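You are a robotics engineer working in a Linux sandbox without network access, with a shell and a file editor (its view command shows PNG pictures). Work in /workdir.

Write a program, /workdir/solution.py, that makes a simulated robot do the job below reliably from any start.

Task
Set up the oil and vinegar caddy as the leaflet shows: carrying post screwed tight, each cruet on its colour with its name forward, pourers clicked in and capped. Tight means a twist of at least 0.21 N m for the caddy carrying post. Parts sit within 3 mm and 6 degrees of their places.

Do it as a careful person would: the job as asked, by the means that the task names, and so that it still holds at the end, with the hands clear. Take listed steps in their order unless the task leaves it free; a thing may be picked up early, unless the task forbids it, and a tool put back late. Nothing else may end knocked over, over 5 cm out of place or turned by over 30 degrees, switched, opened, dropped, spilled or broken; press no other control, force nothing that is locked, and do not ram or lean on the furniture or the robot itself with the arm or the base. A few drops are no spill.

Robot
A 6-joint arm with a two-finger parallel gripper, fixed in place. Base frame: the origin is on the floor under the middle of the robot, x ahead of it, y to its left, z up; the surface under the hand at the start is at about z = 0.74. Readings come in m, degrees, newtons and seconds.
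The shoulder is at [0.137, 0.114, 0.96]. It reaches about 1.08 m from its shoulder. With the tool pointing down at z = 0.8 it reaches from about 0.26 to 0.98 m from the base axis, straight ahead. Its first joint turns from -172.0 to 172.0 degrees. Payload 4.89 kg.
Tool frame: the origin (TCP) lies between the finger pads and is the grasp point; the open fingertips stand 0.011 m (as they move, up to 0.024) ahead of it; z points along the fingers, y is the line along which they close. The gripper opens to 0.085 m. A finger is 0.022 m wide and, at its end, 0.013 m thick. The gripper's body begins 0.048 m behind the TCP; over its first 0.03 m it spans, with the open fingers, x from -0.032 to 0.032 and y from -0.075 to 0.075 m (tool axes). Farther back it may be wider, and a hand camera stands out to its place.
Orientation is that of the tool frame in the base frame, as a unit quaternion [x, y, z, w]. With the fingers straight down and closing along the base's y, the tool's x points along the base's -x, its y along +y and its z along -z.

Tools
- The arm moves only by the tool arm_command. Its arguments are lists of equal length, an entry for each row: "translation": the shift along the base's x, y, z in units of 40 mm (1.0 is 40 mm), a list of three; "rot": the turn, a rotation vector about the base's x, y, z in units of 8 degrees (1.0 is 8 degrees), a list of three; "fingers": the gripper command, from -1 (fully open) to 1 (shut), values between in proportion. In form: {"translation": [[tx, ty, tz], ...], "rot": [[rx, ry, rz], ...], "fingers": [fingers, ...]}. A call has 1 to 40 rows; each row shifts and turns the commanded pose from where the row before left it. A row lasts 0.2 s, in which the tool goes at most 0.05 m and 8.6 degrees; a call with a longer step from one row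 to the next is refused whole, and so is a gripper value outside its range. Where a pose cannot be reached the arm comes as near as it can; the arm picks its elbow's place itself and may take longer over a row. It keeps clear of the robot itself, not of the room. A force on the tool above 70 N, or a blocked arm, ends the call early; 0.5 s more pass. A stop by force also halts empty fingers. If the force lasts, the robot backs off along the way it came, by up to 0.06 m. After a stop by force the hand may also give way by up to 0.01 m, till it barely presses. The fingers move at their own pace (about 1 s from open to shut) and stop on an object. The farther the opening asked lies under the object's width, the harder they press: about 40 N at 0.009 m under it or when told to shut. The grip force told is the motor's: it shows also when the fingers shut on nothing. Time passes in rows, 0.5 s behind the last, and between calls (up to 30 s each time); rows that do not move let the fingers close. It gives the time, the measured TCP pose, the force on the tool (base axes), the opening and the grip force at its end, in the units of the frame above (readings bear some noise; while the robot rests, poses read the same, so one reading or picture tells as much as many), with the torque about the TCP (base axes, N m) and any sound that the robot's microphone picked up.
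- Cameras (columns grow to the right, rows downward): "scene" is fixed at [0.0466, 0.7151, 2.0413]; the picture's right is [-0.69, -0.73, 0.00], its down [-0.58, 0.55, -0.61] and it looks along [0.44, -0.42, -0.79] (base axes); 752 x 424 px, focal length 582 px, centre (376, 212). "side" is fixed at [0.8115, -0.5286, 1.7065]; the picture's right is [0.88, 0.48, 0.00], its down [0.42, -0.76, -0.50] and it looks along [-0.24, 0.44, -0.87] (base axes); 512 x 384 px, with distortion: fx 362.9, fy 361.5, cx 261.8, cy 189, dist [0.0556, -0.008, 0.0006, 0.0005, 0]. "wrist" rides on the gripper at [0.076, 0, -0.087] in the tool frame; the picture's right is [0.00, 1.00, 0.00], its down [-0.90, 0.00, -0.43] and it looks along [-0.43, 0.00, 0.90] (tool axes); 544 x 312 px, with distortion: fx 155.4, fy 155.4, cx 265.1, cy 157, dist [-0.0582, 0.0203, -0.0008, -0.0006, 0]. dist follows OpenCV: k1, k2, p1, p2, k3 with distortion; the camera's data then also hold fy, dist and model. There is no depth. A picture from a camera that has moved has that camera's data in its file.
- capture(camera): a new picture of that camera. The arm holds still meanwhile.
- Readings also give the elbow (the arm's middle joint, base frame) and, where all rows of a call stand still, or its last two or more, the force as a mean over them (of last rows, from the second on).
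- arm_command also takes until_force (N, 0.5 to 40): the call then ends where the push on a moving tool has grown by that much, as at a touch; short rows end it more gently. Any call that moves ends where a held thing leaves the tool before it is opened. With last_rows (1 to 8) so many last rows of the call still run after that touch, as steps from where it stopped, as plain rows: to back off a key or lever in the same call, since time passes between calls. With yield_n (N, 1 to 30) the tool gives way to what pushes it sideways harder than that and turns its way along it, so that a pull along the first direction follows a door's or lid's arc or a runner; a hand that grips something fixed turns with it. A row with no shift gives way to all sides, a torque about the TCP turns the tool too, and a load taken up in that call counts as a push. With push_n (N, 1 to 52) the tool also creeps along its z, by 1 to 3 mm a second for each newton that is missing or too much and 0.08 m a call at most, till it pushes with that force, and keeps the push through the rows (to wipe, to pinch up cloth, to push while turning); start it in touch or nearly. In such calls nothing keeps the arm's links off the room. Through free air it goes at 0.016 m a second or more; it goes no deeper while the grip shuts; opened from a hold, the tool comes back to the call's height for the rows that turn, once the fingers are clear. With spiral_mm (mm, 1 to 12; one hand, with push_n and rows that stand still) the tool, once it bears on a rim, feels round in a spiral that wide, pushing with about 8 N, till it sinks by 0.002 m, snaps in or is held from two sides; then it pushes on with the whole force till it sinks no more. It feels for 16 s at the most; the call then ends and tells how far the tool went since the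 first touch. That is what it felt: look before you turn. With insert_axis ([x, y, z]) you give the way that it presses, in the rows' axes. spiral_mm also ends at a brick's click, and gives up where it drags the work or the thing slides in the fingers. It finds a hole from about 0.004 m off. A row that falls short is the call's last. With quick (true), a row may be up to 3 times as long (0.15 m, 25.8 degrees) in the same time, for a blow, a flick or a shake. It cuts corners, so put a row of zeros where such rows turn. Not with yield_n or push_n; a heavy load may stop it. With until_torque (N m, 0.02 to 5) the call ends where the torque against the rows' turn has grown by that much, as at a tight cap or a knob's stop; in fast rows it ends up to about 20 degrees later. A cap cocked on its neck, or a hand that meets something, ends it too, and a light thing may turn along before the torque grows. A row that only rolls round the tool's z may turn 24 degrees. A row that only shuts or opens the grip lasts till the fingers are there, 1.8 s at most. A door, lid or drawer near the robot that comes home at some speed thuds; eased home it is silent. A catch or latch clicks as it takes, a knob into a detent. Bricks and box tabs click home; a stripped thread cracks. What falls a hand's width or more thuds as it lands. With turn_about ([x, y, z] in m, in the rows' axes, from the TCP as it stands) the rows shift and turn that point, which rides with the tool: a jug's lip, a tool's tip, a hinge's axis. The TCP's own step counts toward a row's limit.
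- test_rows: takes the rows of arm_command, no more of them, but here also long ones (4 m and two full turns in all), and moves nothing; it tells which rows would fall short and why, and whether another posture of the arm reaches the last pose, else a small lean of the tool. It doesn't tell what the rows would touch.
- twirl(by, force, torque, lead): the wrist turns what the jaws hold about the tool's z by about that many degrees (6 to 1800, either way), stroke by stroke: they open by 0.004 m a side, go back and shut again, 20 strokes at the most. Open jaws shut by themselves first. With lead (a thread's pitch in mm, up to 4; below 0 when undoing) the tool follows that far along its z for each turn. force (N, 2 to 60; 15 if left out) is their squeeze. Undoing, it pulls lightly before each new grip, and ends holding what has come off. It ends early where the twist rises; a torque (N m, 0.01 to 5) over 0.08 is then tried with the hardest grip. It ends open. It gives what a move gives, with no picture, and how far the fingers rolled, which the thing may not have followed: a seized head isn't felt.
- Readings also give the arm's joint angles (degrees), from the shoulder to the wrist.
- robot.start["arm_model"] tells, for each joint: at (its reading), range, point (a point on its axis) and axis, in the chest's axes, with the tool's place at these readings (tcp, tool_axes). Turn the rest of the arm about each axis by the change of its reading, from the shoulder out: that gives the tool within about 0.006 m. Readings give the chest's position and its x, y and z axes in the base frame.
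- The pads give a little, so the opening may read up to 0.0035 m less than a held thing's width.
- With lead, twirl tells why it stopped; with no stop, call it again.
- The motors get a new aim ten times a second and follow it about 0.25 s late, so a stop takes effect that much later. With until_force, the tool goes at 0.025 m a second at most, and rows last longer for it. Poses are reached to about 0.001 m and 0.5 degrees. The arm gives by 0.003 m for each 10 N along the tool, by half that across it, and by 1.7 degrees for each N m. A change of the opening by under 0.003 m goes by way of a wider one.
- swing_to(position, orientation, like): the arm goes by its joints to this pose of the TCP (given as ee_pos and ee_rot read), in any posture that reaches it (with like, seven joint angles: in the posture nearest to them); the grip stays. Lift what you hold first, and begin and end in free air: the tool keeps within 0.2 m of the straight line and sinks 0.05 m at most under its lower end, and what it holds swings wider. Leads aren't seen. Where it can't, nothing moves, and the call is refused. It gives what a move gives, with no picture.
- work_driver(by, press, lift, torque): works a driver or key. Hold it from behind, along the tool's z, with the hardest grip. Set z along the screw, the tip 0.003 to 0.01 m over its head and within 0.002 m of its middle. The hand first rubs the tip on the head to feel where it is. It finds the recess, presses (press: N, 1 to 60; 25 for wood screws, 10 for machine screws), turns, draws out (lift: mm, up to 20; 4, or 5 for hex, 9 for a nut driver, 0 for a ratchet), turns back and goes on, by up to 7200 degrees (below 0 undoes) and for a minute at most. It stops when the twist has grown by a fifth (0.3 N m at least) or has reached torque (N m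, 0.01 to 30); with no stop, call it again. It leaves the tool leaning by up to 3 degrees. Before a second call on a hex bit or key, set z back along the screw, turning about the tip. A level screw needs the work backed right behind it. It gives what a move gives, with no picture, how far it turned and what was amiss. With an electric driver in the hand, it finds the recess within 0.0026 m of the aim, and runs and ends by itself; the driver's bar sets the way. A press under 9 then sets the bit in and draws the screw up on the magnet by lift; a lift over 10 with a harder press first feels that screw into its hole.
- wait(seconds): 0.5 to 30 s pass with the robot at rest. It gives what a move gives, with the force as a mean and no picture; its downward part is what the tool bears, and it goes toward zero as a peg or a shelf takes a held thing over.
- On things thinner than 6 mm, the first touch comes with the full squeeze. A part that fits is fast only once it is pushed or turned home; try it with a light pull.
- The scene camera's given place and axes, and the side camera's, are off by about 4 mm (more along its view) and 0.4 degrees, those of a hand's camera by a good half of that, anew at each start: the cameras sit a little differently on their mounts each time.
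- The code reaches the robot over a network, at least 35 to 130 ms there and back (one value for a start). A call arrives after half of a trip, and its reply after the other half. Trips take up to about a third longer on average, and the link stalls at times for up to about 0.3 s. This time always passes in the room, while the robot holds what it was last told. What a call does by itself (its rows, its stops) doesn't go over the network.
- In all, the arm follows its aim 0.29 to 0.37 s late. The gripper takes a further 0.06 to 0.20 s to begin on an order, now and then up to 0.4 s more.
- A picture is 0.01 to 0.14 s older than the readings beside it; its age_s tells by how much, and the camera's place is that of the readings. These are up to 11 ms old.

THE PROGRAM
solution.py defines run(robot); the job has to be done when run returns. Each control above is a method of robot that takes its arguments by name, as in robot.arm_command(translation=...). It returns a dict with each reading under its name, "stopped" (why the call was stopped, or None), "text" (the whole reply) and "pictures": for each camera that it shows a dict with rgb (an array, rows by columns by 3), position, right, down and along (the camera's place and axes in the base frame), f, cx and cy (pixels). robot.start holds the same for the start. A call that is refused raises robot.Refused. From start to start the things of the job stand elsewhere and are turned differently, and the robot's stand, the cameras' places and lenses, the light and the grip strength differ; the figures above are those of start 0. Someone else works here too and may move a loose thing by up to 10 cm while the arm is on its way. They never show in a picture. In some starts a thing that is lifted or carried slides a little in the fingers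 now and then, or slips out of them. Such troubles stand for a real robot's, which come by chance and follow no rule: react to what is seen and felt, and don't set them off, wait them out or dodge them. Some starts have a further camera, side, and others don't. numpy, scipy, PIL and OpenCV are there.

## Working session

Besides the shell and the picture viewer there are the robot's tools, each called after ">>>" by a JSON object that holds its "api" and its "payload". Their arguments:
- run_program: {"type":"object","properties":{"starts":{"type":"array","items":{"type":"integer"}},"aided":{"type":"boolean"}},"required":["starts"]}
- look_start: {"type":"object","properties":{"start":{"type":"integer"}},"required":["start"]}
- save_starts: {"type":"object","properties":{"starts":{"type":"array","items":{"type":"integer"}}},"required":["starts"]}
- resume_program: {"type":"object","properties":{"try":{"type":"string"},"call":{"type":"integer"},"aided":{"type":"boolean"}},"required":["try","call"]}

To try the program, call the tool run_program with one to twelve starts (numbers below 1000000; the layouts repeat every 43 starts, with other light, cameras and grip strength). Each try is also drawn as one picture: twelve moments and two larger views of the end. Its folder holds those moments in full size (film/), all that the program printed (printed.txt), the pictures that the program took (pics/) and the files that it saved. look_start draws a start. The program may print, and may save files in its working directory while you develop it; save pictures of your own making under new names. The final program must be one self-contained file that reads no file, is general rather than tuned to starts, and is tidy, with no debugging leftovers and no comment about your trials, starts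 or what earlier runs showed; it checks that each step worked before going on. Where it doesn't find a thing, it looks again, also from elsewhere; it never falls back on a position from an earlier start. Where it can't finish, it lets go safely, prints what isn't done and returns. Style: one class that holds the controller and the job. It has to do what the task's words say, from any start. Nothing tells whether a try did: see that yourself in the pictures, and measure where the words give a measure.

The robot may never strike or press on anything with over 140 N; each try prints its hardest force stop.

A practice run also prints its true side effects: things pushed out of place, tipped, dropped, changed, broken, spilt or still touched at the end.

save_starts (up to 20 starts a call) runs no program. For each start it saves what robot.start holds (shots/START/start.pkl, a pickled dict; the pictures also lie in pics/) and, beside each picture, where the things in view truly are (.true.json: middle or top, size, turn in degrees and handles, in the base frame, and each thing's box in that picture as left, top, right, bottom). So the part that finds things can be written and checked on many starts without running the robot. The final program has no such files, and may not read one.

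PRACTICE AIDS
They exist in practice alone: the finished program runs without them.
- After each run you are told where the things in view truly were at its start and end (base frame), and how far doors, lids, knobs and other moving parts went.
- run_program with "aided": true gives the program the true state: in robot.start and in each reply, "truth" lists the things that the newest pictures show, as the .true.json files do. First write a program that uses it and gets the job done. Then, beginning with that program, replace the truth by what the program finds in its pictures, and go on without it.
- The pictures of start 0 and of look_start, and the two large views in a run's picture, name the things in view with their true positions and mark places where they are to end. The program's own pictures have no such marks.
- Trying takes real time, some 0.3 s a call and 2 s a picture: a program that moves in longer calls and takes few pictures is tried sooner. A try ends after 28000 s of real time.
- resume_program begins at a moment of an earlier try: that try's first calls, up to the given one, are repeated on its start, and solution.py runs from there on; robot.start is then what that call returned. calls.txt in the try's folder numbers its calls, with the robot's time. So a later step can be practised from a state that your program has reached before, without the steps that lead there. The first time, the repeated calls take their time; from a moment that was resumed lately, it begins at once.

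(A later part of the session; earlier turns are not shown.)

>>> {"api": "run_program", "payload": {"starts": [2021,2024,2026,2028,2031,2035,2036,2040,2044,2048,2052,2056]}}

```text
start 2021: the program ran to its end; ended at 1662 s after 670 calls; force stops 0; side effects: none; picture: runs/047_start2021/film.png
truly, at the start (base frame, m): cruet caddy base middle [0.544, 0.123, 0.776], turned 89.0 degrees; black caddy pillar middle [0.587, -0.096, 0.76], turned -129.0 degrees; black caddy pillar middle [0.818, -0.177, 0.76], turned -151.0 degrees; caddy guard rail middle [0.734, 0.207, 0.757], turned -91.0 degrees; green cruet middle [0.728, 0.55, 0.801], turned -105.0 degrees; white dust cap middle [0.528, -0.128, 0.754], turned -2.0 degrees; yellow cruet middle [0.545, 0.455, 0.801], turned 4.0 degrees; white dust cap middle [0.909, -0.321, 0.754], turned -85.0 degrees; blue cruet middle [0.647, 0.506, 0.801], turned 22.0 degrees; white dust cap middle [0.511, -0.249, 0.754], turned -173.0 degrees; red cruet middle [0.658, 0.349, 0.801], turned -5.0 degrees; white dust cap middle [0.689, -0.022, 0.754], turned 61.0 degrees; caddy carrying post middle [0.774, -0.234, 0.804], turned 161.0 degrees; steel pourer middle [0.569, -0.347, 0.764], turned -150.0 degrees; steel pourer middle [0.882, -0.233, 0.764], turned 109.0 degrees; steel pourer middle [0.65, -0.342, 0.764], turned -171.0 degrees
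truly, at the end (base frame, m): cruet caddy base middle [0.544, 0.123, 0.776], turned 89.0 degrees; black caddy pillar middle [0.542, -0.045, 0.782], turned -120.0 degrees; black caddy pillar middle [0.545, 0.291, 0.782], turned -102.0 degrees; caddy guard rail middle [0.543, 0.122, 0.798], turned 89.0 degrees; green cruet middle [0.542, -0.003, 0.823], turned 89.0 degrees; white dust cap middle [0.543, 0.25, 0.91], turned 47.0 degrees; yellow cruet middle [0.544, 0.063, 0.823], turned 88.0 degrees; white dust cap middle [0.544, 0.184, 0.91], turned -79.0 degrees; blue cruet middle [0.544, 0.184, 0.823], turned 89.0 degrees; white dust cap middle [0.542, -0.004, 0.91], turned -179.0 degrees; red cruet middle [0.544, 0.25, 0.823], turned 89.0 degrees; white dust cap middle [0.544, 0.062, 0.91], turned 62.0 degrees; caddy carrying post middle [0.544, 0.123, 0.866], turned 161.0 degrees; steel pourer middle [0.542, -0.003, 0.894], turned -130.0 degrees; steel pourer middle [0.544, 0.063, 0.894], turned 69.0 degrees; steel pourer middle [0.544, 0.25, 0.894], turned -92.0 degrees
The caddy is set up.

start 2024: the program ran to its end; ended at 1948 s after 781 calls; force stops 0; side effects: none; picture: runs/047_start2024/film.png
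truly, at the start (base frame, m): cruet caddy base middle [0.645, 0.022, 0.776], turned -87.0 degrees; black caddy pillar middle [0.822, -0.11, 0.76], turned -49.0 degrees; black caddy pillar middle [0.558, -0.213, 0.76], turned 74.0 degrees; caddy guard rail middle [0.757, 0.01, 0.757], turned -90.0 degrees; green cruet middle [0.806, 0.322, 0.801], turned 153.0 degrees; white dust cap middle [0.62, -0.228, 0.754], turned 118.0 degrees; yellow cruet middle [0.577, 0.361, 0.801], turned -97.0 degrees; white dust cap middle [0.55, -0.16, 0.754], turned -19.0 degrees; blue cruet middle [0.682, 0.308, 0.801], turned 80.0 degrees; white dust cap middle [0.975, -0.197, 0.754], turned 80.0 degrees; red cruet middle [0.886, 0.446, 0.801], turned 139.0 degrees; white dust cap middle [0.604, -0.313, 0.754], turned 4.0 degrees; caddy carrying post middle [0.766, -0.459, 0.804], turned 57.0 degrees; steel pourer middle [0.883, -0.412, 0.764], turned -118.0 degrees; steel pourer middle [0.634, -0.467, 0.764], turned -149.0 degrees; steel pourer middle [0.629, -0.273, 0.764], turned -71.0 degrees
truly, at the end (base frame, m): cruet caddy base middle [0.645, 0.022, 0.776], turned -87.0 degrees; black caddy pillar middle [0.637, 0.191, 0.782], turned -27.0 degrees; black caddy pillar middle [0.653, -0.145, 0.782], turned 57.0 degrees; caddy guard rail middle [0.644, 0.023, 0.798], turned -87.0 degrees; green cruet middle [0.639, 0.148, 0.823], turned -88.0 degrees; white dust cap middle [0.647, -0.038, 0.91], turned 141.0 degrees; yellow cruet middle [0.642, 0.082, 0.823], turned -88.0 degrees; white dust cap middle [0.639, 0.149, 0.91], turned 25.0 degrees; blue cruet middle [0.647, -0.038, 0.823], turned -88.0 degrees; white dust cap middle [0.651, -0.105, 0.91], turned 2.0 degrees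; red cruet middle [0.651, -0.105, 0.823], turned -87.0 degrees; white dust cap middle [0.642, 0.082, 0.91], turned 39.0 degrees; caddy carrying post middle [0.645, 0.022, 0.866], turned 30.0 degrees; steel pourer middle [0.651, -0.105, 0.894], turned -136.0 degrees; steel pourer middle [0.639, 0.148, 0.894], turned -146.0 degrees; steel pourer middle [0.647, -0.038, 0.894], turned -38.0 degrees
the yellow cap: the cap isn't where it was.
The caddy is set up.

start 2026: the program ran to its end; ended at 1775 s after 692 calls; force stops 0; side effects: none; picture: runs/047_start2026/film.png
truly, at the start (base frame, m): cruet caddy base middle [0.654, 0.224, 0.776], turned -98.0 degrees; black caddy pillar middle [0.635, -0.055, 0.76], turned -142.0 degrees; black caddy pillar middle [0.588, -0.053, 0.76], turned 121.0 degrees; caddy guard rail middle [0.803, 0.182, 0.757], turned -95.0 degrees; green cruet middle [0.651, 0.561, 0.801], turned 92.0 degrees; white dust cap middle [0.812, -0.11, 0.754], turned -26.0 degrees; yellow cruet middle [0.626, 0.624, 0.801], turned 88.0 degrees; white dust cap middle [0.69, 0.006, 0.754], turned 23.0 degrees; blue cruet middle [0.785, 0.466, 0.801], turned 5.0 degrees; white dust cap middle [1.051, -0.04, 0.754], turned -169.0 degrees; red cruet middle [0.631, 0.462, 0.801], turned 44.0 degrees; white dust cap middle [0.556, -0.223, 0.754], turned -114.0 degrees; caddy carrying post middle [0.746, 0.144, 0.763], turned -157.0 degrees; steel pourer middle [0.833, -0.175, 0.764], turned 58.0 degrees; steel pourer middle [0.553, 0.064, 0.764], turned 165.0 degrees; steel pourer middle [0.608, -0.35, 0.764], turned -1.0 degrees
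truly, at the end (base frame, m): cruet caddy base middle [0.654, 0.224, 0.776], turned -98.0 degrees; black caddy pillar middle [0.679, 0.39, 0.782], turned -150.0 degrees; black caddy pillar middle [0.63, 0.058, 0.782], turned 133.0 degrees; caddy guard rail middle [0.654, 0.224, 0.798], turned -99.0 degrees; green cruet middle [0.674, 0.348, 0.823], turned -100.0 degrees; white dust cap middle [0.645, 0.164, 0.91], turned -13.0 degrees; yellow cruet middle [0.662, 0.284, 0.823], turned -99.0 degrees; white dust cap middle [0.662, 0.283, 0.91], turned 33.0 degrees; blue cruet middle [0.645, 0.164, 0.823], turned -99.0 degrees; white dust cap middle [0.637, 0.098, 0.91], turned 141.0 degrees; red cruet middle [0.636, 0.098, 0.823], turned -100.0 degrees; white dust cap middle [0.674, 0.348, 0.91], turned -91.0 degrees; caddy carrying post middle [0.654, 0.224, 0.866], turned -114.0 degrees; steel pourer middle [0.662, 0.284, 0.894], turned 111.0 degrees; steel pourer middle [0.674, 0.348, 0.894], turned -164.0 degrees; steel pourer middle [0.636, 0.098, 0.894], turned 0.0 degrees
The caddy is set up.

start 2028: the program ran to its end; ended at 1821 s after 731 calls; force stops 0; side effects: none; picture: runs/047_start2028/film.png
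truly, at the start (base frame, m): cruet caddy base middle [0.539, 0.106, 0.776], turned -92.0 degrees; black caddy pillar middle [0.87, -0.215, 0.76], turned 45.0 degrees; black caddy pillar middle [0.756, -0.25, 0.76], turned 130.0 degrees; caddy guard rail middle [0.683, 0.089, 0.757], turned -91.0 degrees; green cruet middle [0.59, 0.356, 0.801], turned -162.0 degrees; white dust cap middle [0.482, -0.184, 0.754], turned -107.0 degrees; yellow cruet middle [0.544, 0.522, 0.801], turned -52.0 degrees; white dust cap middle [0.461, 0.033, 0.754], turned -45.0 degrees; blue cruet middle [0.697, 0.403, 0.801], turned -148.0 degrees; white dust cap middle [0.534, -0.37, 0.754], turned -124.0 degrees; red cruet middle [0.499, 0.349, 0.801], turned 33.0 degrees; white dust cap middle [0.799, -0.184, 0.754], turned 82.0 degrees; caddy carrying post middle [0.66, -0.076, 0.768], turned 156.0 degrees; steel pourer middle [0.511, -0.321, 0.764], turned 101.0 degrees; steel pourer middle [0.753, -0.17, 0.764], turned -148.0 degrees; steel pourer middle [0.763, -0.051, 0.764], turned 167.0 degrees
truly, at the end (base frame, m): cruet caddy base middle [0.539, 0.106, 0.776], turned -91.0 degrees; black caddy pillar middle [0.543, 0.274, 0.782], turned 133.0 degrees; black caddy pillar middle [0.535, -0.062, 0.782], turned 139.0 degrees; caddy guard rail middle [0.539, 0.105, 0.798], turned -92.0 degrees; green cruet middle [0.541, 0.232, 0.823], turned -92.0 degrees; white dust cap middle [0.542, 0.231, 0.91], turned -88.0 degrees; yellow cruet middle [0.539, 0.165, 0.823], turned -89.0 degrees; white dust cap middle [0.535, -0.022, 0.91], turned -45.0 degrees; blue cruet middle [0.537, 0.045, 0.823], turned -92.0 degrees; white dust cap middle [0.537, 0.045, 0.91], turned -96.0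 degrees; red cruet middle [0.535, -0.022, 0.823], turned -91.0 degrees; white dust cap middle [0.54, 0.166, 0.91], turned 82.0 degrees; caddy carrying post middle [0.539, 0.106, 0.866], turned -176.0 degrees; steel pourer middle [0.539, 0.165, 0.894], turned 180.0 degrees; steel pourer middle [0.535, -0.022, 0.894], turned -149.0 degrees; steel pourer middle [0.541, 0.232, 0.894], turned -174.0 degrees
the yellow cruet: the cruet slipped out of the fingers.
The caddy is set up.

start 2031: the program ran to its end; ended at 1684 s after 671 calls; force stops 0; side effects: none; picture: runs/047_start2031/film.png
truly, at the start (base frame, m): cruet caddy base middle [0.605, 0.066, 0.776], turned -87.0 degrees; black caddy pillar middle [0.513, -0.189, 0.76], turned 163.0 degrees; black caddy pillar middle [0.539, -0.25, 0.76], turned -152.0 degrees; caddy guard rail middle [0.736, 0.09, 0.757], turned -90.0 degrees; green cruet middle [0.665, 0.305, 0.801], turned -97.0 degrees; white dust cap middle [0.505, 0.109, 0.754], turned -102.0 degrees; yellow cruet middle [0.705, 0.551, 0.801], turned -100.0 degrees; white dust cap middle [0.652, -0.404, 0.754], turned -69.0 degrees; blue cruet middle [0.651, 0.466, 0.801], turned 104.0 degrees; white dust cap middle [0.92, -0.17, 0.754], turned 154.0 degrees; red cruet middle [0.743, 0.35, 0.801], turned 157.0 degrees; white dust cap middle [0.87, -0.252, 0.754], turned -153.0 degrees; caddy carrying post middle [0.797, -0.056, 0.804], turned -133.0 degrees; steel pourer middle [0.705, -0.446, 0.764], turned -142.0 degrees; steel pourer middle [0.502, 0.048, 0.764], turned 39.0 degrees; steel pourer middle [0.545, -0.409, 0.764], turned 119.0 degrees
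truly, at the end (base frame, m): cruet caddy base middle [0.605, 0.066, 0.776], turned -87.0 degrees; black caddy pillar middle [0.596, 0.234, 0.782], turned 176.0 degrees; black caddy pillar middle [0.614, -0.102, 0.782], turned -169.0 degrees; caddy guard rail middle [0.605, 0.066, 0.798], turned -87.0 degrees; green cruet middle [0.598, 0.193, 0.823], turned -87.0 degrees; white dust cap middle [0.601, 0.126, 0.91], turned -99.0 degrees; yellow cruet middle [0.601, 0.126, 0.823], turned -89.0 degrees; white dust cap middle [0.608, 0.005, 0.91], turned -76.0 degrees; blue cruet middle [0.609, 0.005, 0.823], turned -87.0 degrees; white dust cap middle [0.612, -0.061, 0.91], turned 170.0 degrees; red cruet middle [0.612, -0.061, 0.823], turned -87.0 degrees; white dust cap middle [0.598, 0.192, 0.91], turned -138.0 degrees; caddy carrying post middle [0.605, 0.066, 0.866], turned -157.0 degrees; steel pourer middle [0.609, 0.005, 0.894], turned -99.0 degrees; steel pourer middle [0.601, 0.126, 0.894], turned 82.0 degrees; steel pourer middle [0.612, -0.061, 0.894], turned 102.0 degrees
The caddy is set up.

start 2035: the program ran to its end; ended at 1551 s after 624 calls; force stops 0; side effects: none; picture: runs/047_start2035/film.png
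truly, at the start (base frame, m): cruet caddy base middle [0.574, 0.06, 0.776], turned -95.0 degrees; black caddy pillar middle [0.66, 0.075, 0.76], turned -149.0 degrees; black caddy pillar middle [0.8, -0.118, 0.76], turned -74.0 degrees; caddy guard rail middle [0.741, 0.017, 0.757], turned -89.0 degrees; green cruet middle [0.539, 0.348, 0.801], turned 58.0 degrees; white dust cap middle [0.515, -0.194, 0.754], turned -170.0 degrees; yellow cruet middle [0.55, 0.454, 0.801], turned -112.0 degrees; white dust cap middle [0.802, -0.319, 0.754], turned -3.0 degrees; blue cruet middle [0.708, 0.379, 0.801], turned -131.0 degrees; white dust cap middle [0.503, -0.308, 0.754], turned -163.0 degrees; red cruet middle [0.712, 0.289, 0.801], turned -132.0 degrees; white dust cap middle [0.81, -0.185, 0.754], turned 144.0 degrees; caddy carrying post middle [0.521, -0.362, 0.804], turned 140.0 degrees; steel pourer middle [0.543, -0.439, 0.764], turned 96.0 degrees; steel pourer middle [0.808, -0.447, 0.764], turned -80.0 degrees; steel pourer middle [0.633, -0.457, 0.764], turned -25.0 degrees
truly, at the end (base frame, m): cruet caddy base middle [0.574, 0.062, 0.776], turned -95.0 degrees; black caddy pillar middle [0.588, 0.23, 0.782], turned -133.0 degrees; black caddy pillar middle [0.56, -0.105, 0.782], turned -89.0 degrees; caddy guard rail middle [0.574, 0.063, 0.798], turned -95.0 degrees; green cruet middle [0.585, 0.188, 0.823], turned -95.0 degrees; white dust cap middle [0.562, -0.063, 0.91], turned -154.0 degrees; yellow cruet middle [0.578, 0.122, 0.823], turned -96.0 degrees; white dust cap middle [0.578, 0.122, 0.91], turned 0.0 degrees; blue cruet middle [0.568, 0.002, 0.823], turned -95.0 degrees; white dust cap middle [0.585, 0.188, 0.91], turned -146.0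 degrees; red cruet middle [0.562, -0.063, 0.823], turned -96.0 degrees; white dust cap middle [0.568, 0.002, 0.91], turned 129.0 degrees; caddy carrying post middle [0.574, 0.062, 0.866], turned 83.0 degrees; steel pourer middle [0.578, 0.122, 0.894], turned 133.0 degrees; steel pourer middle [0.585, 0.188, 0.894], turned -54.0 degrees; steel pourer middle [0.562, -0.063, 0.894], turned -47.0 degrees
The caddy is set up.

start 2036: the program ran to its end; ended at 1676 s after 668 calls; force stops 0; side effects: none; picture: runs/047_start2036/film.png
truly, at the start (base frame, m): cruet caddy base middle [0.667, 0.116, 0.776], turned -94.0 degrees; black caddy pillar middle [0.941, -0.175, 0.76], turned 129.0 degrees; black caddy pillar middle [0.53, 0.126, 0.76], turned -59.0 degrees; caddy guard rail middle [0.79, 0.139, 0.757], turned -88.0 degrees; green cruet middle [0.781, 0.519, 0.801], turned 8.0 degrees; white dust cap middle [0.748, -0.369, 0.754], turned 139.0 degrees; yellow cruet middle [0.644, 0.377, 0.801], turned 42.0 degrees; white dust cap middle [0.643, -0.141, 0.754], turned -113.0 degrees; blue cruet middle [0.664, 0.527, 0.801], turned 58.0 degrees; white dust cap middle [0.816, -0.211, 0.754], turned 114.0 degrees; red cruet middle [0.808, 0.368, 0.801], turned -77.0 degrees; white dust cap middle [0.862, 0.021, 0.754], turned -10.0 degrees; caddy carrying post middle [0.795, 0.017, 0.804], turned 164.0 degrees; steel pourer middle [0.862, 0.105, 0.764], turned 53.0 degrees; steel pourer middle [0.573, -0.051, 0.764], turned 8.0 degrees; steel pourer middle [0.894, -0.237, 0.764], turned 117.0 degrees
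truly, at the end (base frame, m): cruet caddy base middle [0.667, 0.117, 0.776], turned -94.0 degrees; black caddy pillar middle [0.678, 0.284, 0.782], turned 164.0 degrees; black caddy pillar middle [0.656, -0.051, 0.782], turned -73.0 degrees; caddy guard rail middle [0.667, 0.117, 0.798], turned -94.0 degrees; green cruet middle [0.674, 0.242, 0.823], turned -93.0 degrees; white dust cap middle [0.674, 0.243, 0.91], turned 164.0 degrees; yellow cruet middle [0.67, 0.177, 0.823], turned -95.0 degrees; white dust cap middle [0.657, -0.01, 0.91], turned -116.0 degrees; blue cruet middle [0.661, 0.056, 0.823], turned -95.0 degrees; white dust cap middle [0.661, 0.056, 0.91], turned 121.0 degrees; red cruet middle [0.657, -0.011, 0.823], turned -94.0 degrees; white dust cap middle [0.67, 0.177, 0.91], turned -5.0 degrees; caddy carrying post middle [0.667, 0.117, 0.866], turned 120.0 degrees; steel pourer middle [0.661, 0.056, 0.894], turned 10.0 degrees; steel pourer middle [0.67, 0.177, 0.894], turned 65.0 degrees; steel pourer middle [0.674, 0.242, 0.894], turned 133.0 degrees
The caddy is set up.

start 2040: the program ran to its end; ended at 1666 s after 668 calls; force stops 0; side effects: none; picture: runs/047_start2040/film.png
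truly, at the start (base frame, m): cruet caddy base middle [0.607, 0.054, 0.776], turned -86.0 degrees; black caddy pillar middle [0.535, -0.398, 0.76], turned -120.0 degrees; black caddy pillar middle [0.526, -0.056, 0.76], turned -8.0 degrees; caddy guard rail middle [0.725, 0.023, 0.757], turned -97.0 degrees; green cruet middle [0.595, 0.486, 0.801], turned 152.0 degrees; white dust cap middle [0.782, -0.21, 0.754], turned -78.0 degrees; yellow cruet middle [0.511, 0.174, 0.801], turned 75.0 degrees; white dust cap middle [0.514, -0.466, 0.754], turned -138.0 degrees; blue cruet middle [0.614, 0.377, 0.801], turned -25.0 degrees; white dust cap middle [0.882, -0.266, 0.754], turned -94.0 degrees; red cruet middle [0.748, 0.466, 0.801], turned -62.0 degrees; white dust cap middle [0.585, -0.35, 0.754], turned 33.0 degrees; caddy carrying post middle [0.75, -0.069, 0.765], turned 45.0 degrees; steel pourer middle [0.511, 0.071, 0.764], turned -15.0 degrees; steel pourer middle [0.886, -0.357, 0.764], turned -102.0 degrees; steel pourer middle [0.84, -0.389, 0.764], turned -169.0 degrees
truly, at the end (base frame, m): cruet caddy base middle [0.607, 0.054, 0.776], turned -86.0 degrees; black caddy pillar middle [0.596, 0.222, 0.782], turned -106.0 degrees; black caddy pillar middle [0.618, -0.113, 0.782], turned -25.0 degrees; caddy guard rail middle [0.607, 0.054, 0.798], turned -86.0 degrees; green cruet middle [0.598, 0.182, 0.823], turned -86.0 degrees; white dust cap middle [0.614, -0.071, 0.91], turned -93.0 degrees; yellow cruet middle [0.602, 0.116, 0.823], turned -88.0 degrees; white dust cap middle [0.598, 0.182, 0.91], turned -123.0 degrees; blue cruet middle [0.611, -0.004, 0.823], turned -87.0 degrees; white dust cap middle [0.611, -0.004, 0.91], turned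 -85.0 degrees; red cruet middle [0.614, -0.071, 0.823], turned -87.0 degrees; white dust cap middle [0.602, 0.115, 0.91], turned 37.0 degrees; caddy carrying post middle [0.607, 0.054, 0.866], turned 59.0 degrees; steel pourer middle [0.602, 0.116, 0.894], turned -22.0 degrees; steel pourer middle [0.611, -0.004, 0.894], turned -68.0 degrees; steel pourer middle [0.614, -0.071, 0.894], turned 175.0 degrees
The caddy is set up.

start 2044: the program ran to its end; ended at 2344 s after 955 calls; force stops 0; side effects: none; picture: runs/047_start2044/film.png
truly, at the start (base frame, m): cruet caddy base middle [0.622, 0.032, 0.776], turned -89.0 degrees; black caddy pillar middle [0.527, -0.13, 0.76], turned 81.0 degrees; black caddy pillar middle [0.719, -0.454, 0.76], turned -138.0 degrees; caddy guard rail middle [0.734, -0.003, 0.757], turned -87.0 degrees; green cruet middle [0.704, 0.323, 0.801], turned -12.0 degrees; white dust cap middle [0.504, -0.198, 0.754], turned 162.0 degrees; yellow cruet middle [0.883, 0.365, 0.801], turned -99.0 degrees; white dust cap middle [0.872, -0.237, 0.754], turned -95.0 degrees; blue cruet middle [0.717, 0.232, 0.801], turned 60.0 degrees; white dust cap middle [0.659, -0.477, 0.754], turned 157.0 degrees; red cruet middle [0.582, 0.322, 0.801], turned -53.0 degrees; white dust cap middle [0.855, -0.369, 0.754], turned -93.0 degrees; caddy carrying post middle [0.734, 0.01, 0.767], turned -87.0 degrees; steel pourer middle [0.525, 0.016, 0.764], turned -62.0 degrees; steel pourer middle [0.605, -0.278, 0.755], turned -156.0 degrees; steel pourer middle [0.877, -0.18, 0.764], turned 97.0 degrees
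truly, at the end (base frame, m): cruet caddy base middle [0.622, 0.032, 0.776], turned -89.0 degrees; black caddy pillar middle [0.618, 0.2, 0.782], turned 122.0 degrees; black caddy pillar middle [0.625, -0.136, 0.782], turned -117.0 degrees; caddy guard rail middle [0.621, 0.033, 0.798], turned -89.0 degrees; green cruet middle [0.619, 0.158, 0.823], turned -88.0 degrees; white dust cap middle [0.619, 0.158, 0.91], turned -160.0 degrees; yellow cruet middle [0.621, 0.091, 0.823], turned -89.0 degrees; white dust cap middle [0.621, 0.091, 0.91], turned -24.0 degrees; blue cruet middle [0.623, -0.027, 0.823], turned -87.0 degrees; white dust cap middle [0.623, -0.027, 0.91], turned 148.0 degrees; red cruet middle [0.625, -0.095, 0.823], turned -89.0 degrees; white dust cap middle [0.625, -0.094, 0.91], turned -102.0 degrees; caddy carrying post middle [0.622, 0.032, 0.866], turned -57.0 degrees; steel pourer middle [0.621, 0.091, 0.894], turned -20.0 degrees; steel pourer middle [0.625, -0.095, 0.894], turned -168.0 degrees; steel pourer middle [0.623, -0.027, 0.894], turned 108.0 degrees
the post: the post slipped out of the fingers.
the yellow cap: the cap slipped out of the fingers.
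The caddy is set up.

start 2048: the program ran to its end; ended at 1631 s after 647 calls; force stops 0; side effects: none; picture: runs/047_start2048/film.png
truly, at the start (base frame, m): cruet caddy base middle [0.558, 0.2, 0.776], turned 95.0 degrees; black caddy pillar middle [0.578, -0.073, 0.76], turned 101.0 degrees; black caddy pillar middle [0.545, -0.029, 0.76], turned -29.0 degrees; caddy guard rail middle [0.71, 0.111, 0.757], turned -92.0 degrees; green cruet middle [0.692, 0.376, 0.801], turned 75.0 degrees; white dust cap middle [0.661, -0.363, 0.754], turned 147.0 degrees; yellow cruet middle [0.629, 0.481, 0.801], turned -33.0 degrees; white dust cap middle [0.814, -0.295, 0.754], turned 178.0 degrees; blue cruet middle [0.63, 0.624, 0.801], turned -65.0 degrees; white dust cap middle [0.788, 0.006, 0.754], turned 134.0 degrees; red cruet middle [0.531, 0.435, 0.801], turned -49.0 degrees; white dust cap middle [0.788, -0.243, 0.754], turned -102.0 degrees; caddy carrying post middle [0.562, -0.29, 0.804], turned -86.0 degrees; steel pourer middle [0.879, -0.229, 0.764], turned -26.0 degrees; steel pourer middle [0.572, -0.346, 0.764], turned -84.0 degrees; steel pourer middle [0.515, -0.118, 0.764], turned 87.0 degrees
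truly, at the end (base frame, m): cruet caddy base middle [0.557, 0.2, 0.776], turned 95.0 degrees; black caddy pillar middle [0.571, 0.033, 0.782], turned 96.0 degrees; black caddy pillar middle [0.544, 0.367, 0.782], turned -14.0 degrees; caddy guard rail middle [0.557, 0.2, 0.798], turned 95.0 degrees; green cruet middle [0.567, 0.076, 0.823], turned 96.0 degrees; white dust cap middle [0.547, 0.327, 0.91], turned -145.0 degrees; yellow cruet middle [0.563, 0.141, 0.823], turned 93.0 degrees; white dust cap middle [0.551, 0.26, 0.91], turned -168.0 degrees; blue cruet middle [0.551, 0.261, 0.823], turned 95.0 degrees; white dust cap middle [0.566, 0.076, 0.91], turned 138.0 degrees; red cruet middle [0.547, 0.327, 0.823], turned 95.0 degrees; white dust cap middle [0.563, 0.141, 0.91], turned -76.0 degrees; caddy carrying post middle [0.557, 0.2, 0.866], turned -76.0 degrees; steel pourer middle [0.551, 0.261, 0.894], turned -1.0 degrees; steel pourer middle [0.563, 0.141, 0.894], turned -38.0 degrees; steel pourer middle [0.567, 0.076, 0.894], turned 112.0 degrees
The caddy is set up.

start 2052: the program ran to its end; ended at 1722 s after 679 calls; force stops 0; side effects: none; picture: runs/047_start2052/film.png
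truly, at the start (base frame, m): cruet caddy base middle [0.707, 0.181, 0.776], turned 87.0 degrees; black caddy pillar middle [0.876, -0.133, 0.76], turned -100.0 degrees; black caddy pillar middle [0.713, -0.087, 0.76], turned -46.0 degrees; caddy guard rail middle [0.836, 0.09, 0.757], turned -90.0 degrees; green cruet middle [0.862, 0.362, 0.801], turned 47.0 degrees; white dust cap middle [0.973, -0.395, 0.754], turned 105.0 degrees; yellow cruet middle [0.659, 0.55, 0.801], turned 170.0 degrees; white dust cap middle [0.653, -0.221, 0.754], turned -116.0 degrees; blue cruet middle [0.785, 0.486, 0.801], turned 64.0 degrees; white dust cap middle [0.861, -0.266, 0.754], turned 173.0 degrees; red cruet middle [0.699, 0.426, 0.801], turned -45.0 degrees; white dust cap middle [1.049, -0.189, 0.754], turned 141.0 degrees; caddy carrying post middle [0.799, -0.116, 0.804], turned -60.0 degrees; steel pourer middle [0.903, -0.061, 0.764], turned 82.0 degrees; steel pourer middle [0.61, -0.261, 0.764], turned 16.0 degrees; steel pourer middle [0.688, -0.4, 0.764], turned 95.0 degrees
truly, at the end (base frame, m): cruet caddy base middle [0.707, 0.181, 0.776], turned 87.0 degrees; black caddy pillar middle [0.716, 0.349, 0.782], turned -73.0 degrees; black caddy pillar middle [0.699, 0.013, 0.782], turned -49.0 degrees; caddy guard rail middle [0.707, 0.181, 0.798], turned 87.0 degrees; green cruet middle [0.701, 0.056, 0.823], turned 89.0 degrees; white dust cap middle [0.709, 0.241, 0.91], turned -167.0 degrees; yellow cruet middle [0.705, 0.122, 0.823], turned 87.0 degrees; white dust cap middle [0.701, 0.056, 0.91], turned -118.0 degrees; blue cruet middle [0.709, 0.241, 0.823], turned 87.0 degrees; white dust cap middle [0.705, 0.122, 0.91], turned 174.0 degrees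; red cruet middle [0.714, 0.309, 0.823], turned 87.0 degrees; white dust cap middle [0.714, 0.31, 0.91], turned 127.0 degrees; caddy carrying post middle [0.707, 0.181, 0.866], turned -71.0 degrees; steel pourer middle [0.709, 0.241, 0.894], turned 119.0 degrees; steel pourer middle [0.714, 0.309, 0.894], turned 52.0 degrees; steel pourer middle [0.701, 0.056, 0.894], turned 92.0 degrees
The caddy is set up.

start 2056: the program ran to its end; ended at 1846 s after 721 calls; force stops 0; side effects: none; picture: runs/047_start2056/film.png
truly, at the start (base frame, m): cruet caddy base middle [0.638, 0.101, 0.776], turned -89.0 degrees; black caddy pillar middle [0.824, -0.067, 0.76], turned -39.0 degrees; black caddy pillar middle [0.83, -0.216, 0.76], turned 115.0 degrees; caddy guard rail middle [0.737, 0.09, 0.757], turned -91.0 degrees; green cruet middle [0.725, 0.317, 0.801], turned 3.0 degrees; white dust cap middle [0.614, -0.362, 0.754], turned 159.0 degrees; yellow cruet middle [0.775, 0.437, 0.801], turned 100.0 degrees; white dust cap middle [0.529, -0.036, 0.754], turned -102.0 degrees; blue cruet middle [0.552, 0.48, 0.801], turned 79.0 degrees; white dust cap middle [0.51, -0.214, 0.754], turned -103.0 degrees; red cruet middle [0.647, 0.341, 0.801], turned -16.0 degrees; white dust cap middle [0.824, 0.082, 0.754], turned -139.0 degrees; caddy carrying post middle [0.8, -0.075, 0.753], turned -27.0 degrees; steel pourer middle [0.587, -0.23, 0.764], turned 60.0 degrees; steel pourer middle [0.627, -0.262, 0.752], turned -94.0 degrees; steel pourer middle [0.633, -0.162, 0.764], turned -63.0 degrees
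truly, at the end (base frame, m): cruet caddy base middle [0.638, 0.1, 0.776], turned -89.0 degrees; black caddy pillar middle [0.642, -0.068, 0.782], turned -88.0 degrees; black caddy pillar middle [0.634, 0.268, 0.782], turned 156.0 degrees; caddy guard rail middle [0.637, 0.1, 0.798], turned -89.0 degrees; green cruet middle [0.634, 0.227, 0.823], turned -88.0 degrees; white dust cap middle [0.639, 0.041, 0.91], turned 150.0 degrees; yellow cruet middle [0.636, 0.161, 0.823], turned -89.0 degrees; white dust cap middle [0.634, 0.227, 0.91], turned -70.0 degrees; blue cruet middle [0.64, 0.041, 0.823], turned -89.0 degrees; white dust cap middle [0.635, 0.161, 0.91], turned -92.0 degrees; red cruet middle [0.64, -0.027, 0.823], turned -88.0 degrees; white dust cap middle [0.64, -0.027, 0.91], turned -159.0 degrees; caddy carrying post middle [0.638, 0.1, 0.866], turned 75.0 degrees; steel pourer middle [0.636, 0.161, 0.894], turned 132.0 degrees; steel pourer middle [0.64, -0.027, 0.894], turned -112.0 degrees; steel pourer middle [0.634, 0.227, 0.894], turned -51.0 degrees
The caddy is set up.
```

```bash
cd /workdir && python - <<'E'
import numpy as np
# base, pillars, cruets (green, yellow, blue, red), rail
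R={2021:((.544,.123,89),((.542,-.045),(.545,.291)),[(.542,-.003,89),(.544,.063,88),(.544,.184,89),(.544,.25,89)],(.543,.122)),
2024:((.645,.022,-87),((.637,.191),(.653,-.145)),[(.639,.148,-88),(.642,.082,-88),(.647,-.038,-88),(.651,-.105,-87)],(.644,.023)),
2026:((.654,.224,-98),((.679,.39),(.63,.058)),[(.674,.348,-100),(.662,.284,-99),(.645,.164,-99),(.636,.098,-100)],(.654,.224)),
2028:((.539,.106,-91),((.543,.274),(.535,-.062)),[(.541,.232,-92),(.539,.165,-89),(.537,.045,-92),(.535,-.022,-91)],(.539,.105)),
2031:((.605,.066,-87),((.596,.234),(.614,-.102)),[(.598,.193,-87),(.601,.126,-89),(.609,.005,-87),(.612,-.061,-87)],(.605,.066)),
2035:((.574,.062,-95),((.588,.23),(.56,-.105)),[(.585,.188,-95),(.578,.122,-96),(.568,.002,-95),(.562,-.063,-96)],(.574,.063)),
2036:((.667,.117,-94),((.678,.284),(.656,-.051)),[(.674,.242,-93),(.67,.177,-95),(.661,.056,-95),(.657,-.011,-94)],(.667,.117)),
2040:((.607,.054,-86),((.596,.222),(.618,-.113)),[(.598,.182,-86),(.602,.116,-88),(.611,-.004,-87),(.614,-.071,-87)],(.607,.054)),
2044:((.622,.032,-89),((.618,.2),(.625,-.136)),[(.619,.158,-88),(.621,.091,-89),(.623,-.027,-87),(.625,-.095,-89)],(.621,.033)),
2048:((.557,.2,95),((.571,.033),(.544,.367)),[(.567,.076,96),(.563,.141,93),(.551,.261,95),(.547,.327,95)],(.557,.2)),
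2052:((.707,.181,87),((.699,.013),(.716,.349)),[(.701,.056,89),(.705,.122,87),(.709,.241,87),(.714,.309,87)],(.707,.181)),
2056:((.638,.1,-89),((.634,.268),(.642,-.068)),[(.634,.227,-88),(.636,.161,-89),(.64,.041,-89),(.64,-.027,-88)],(.637,.1))}
for s,(b,p,cs,r) in R.items():
    p=np.array(p); u=p[1]-p[0]; u/=np.linalg.norm(u); c0=(p.sum(0)+b[:2])/3
    o=[np.linalg.norm(np.array(c[:2])-c0-u*d)*1e3 for c,d in zip(cs,(-.127,-.06,.06,.127))]
    print(s,'cruets mm',np.round(o,1),'deg',[c[2]-b[2] for c in cs],'rail mm',round(np.linalg.norm(r-c0)*1e3,1))
E
cmp solution.py runs/047_start2056/solution.py && echo same; cat runs/04[567]_*/printed.txt | sort | uniq -c
```

```text
2021 cruets mm [1.1 0.9 1.  0.8] deg [0, -1, 0, 0] rail mm 1.2
2024 cruets mm [1.5 0.6 1.1 0.8] deg [-1, -1, -1, 0] rail mm 1.1
2026 cruets mm [2.  1.3 0.9 0.4] deg [-2, -1, -1, -2] rail mm 0.3
2028 cruets mm [1.4 1.7 1.2 1.4] deg [-1, 2, -1, 0] rail mm 1.0
2031 cruets mm [0.3 0.8 1.3 0.3] deg [0, -2, 0, 0] rail mm 0.0
2035 cruets mm [1.  1.  1.1 1.9] deg [0, -1, 0, -1] rail mm 0.7
2036 cruets mm [1.9 1.  2.2 1.9] deg [1, -1, -1, 0] rail mm 0.3
2040 cruets mm [1.2 2.1 1.5 1.9] deg [0, -2, -1, -1] rail mm 0.3
2044 cruets mm [1.  1.1 1.  0.7] deg [1, 0, 2, 0] rail mm 1.2
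2048 cruets mm [2.6 1.2 1.9 0.4] deg [1, -2, 0, 0] rail mm 0.3
2052 cruets mm [1.8 1.2 1.4 1.2] deg [2, 0, 0, 0] rail mm 0.3
2056 cruets mm [1.  1.2 1.1 1. ] deg [1, 0, 0, 1] rail mm 1.0
same
     22 The caddy is set up.
      1 the blue cruet: the cruet slipped out of the fingers.
      1 the post: the post slipped out of the fingers.
      1 the red cap: the cap isn't where it was.
      1 the right pillar: the pillar slipped out of the fingers.
      2 the yellow cap: the cap isn't where it was.
      1 the yellow cap: the cap slipped out of the fingers.
      1 the yellow cruet: the cruet slipped out of the fingers.
```

View /workdir/runs/047_start2044/film.png

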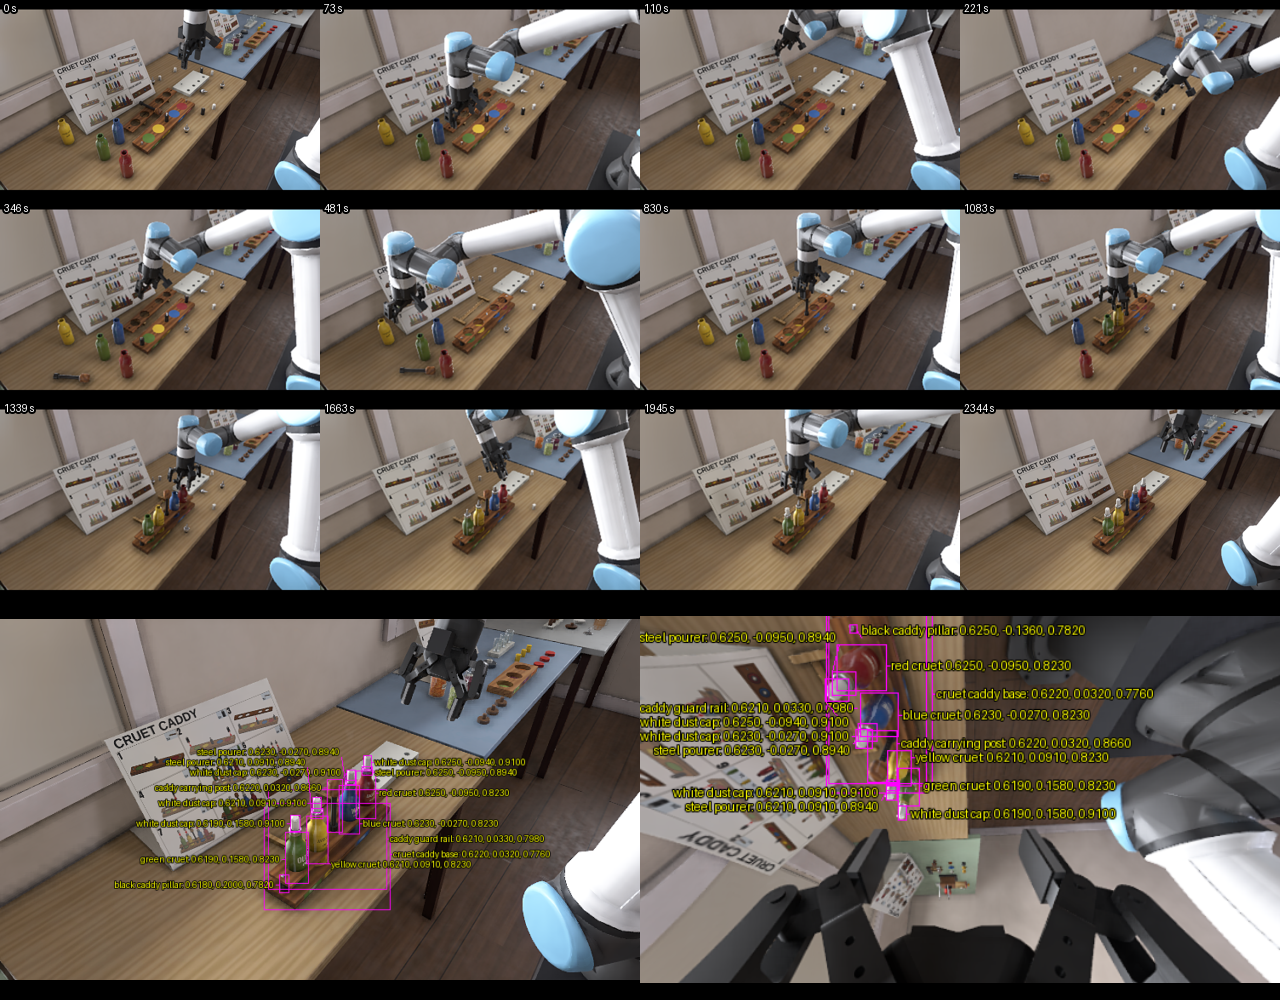

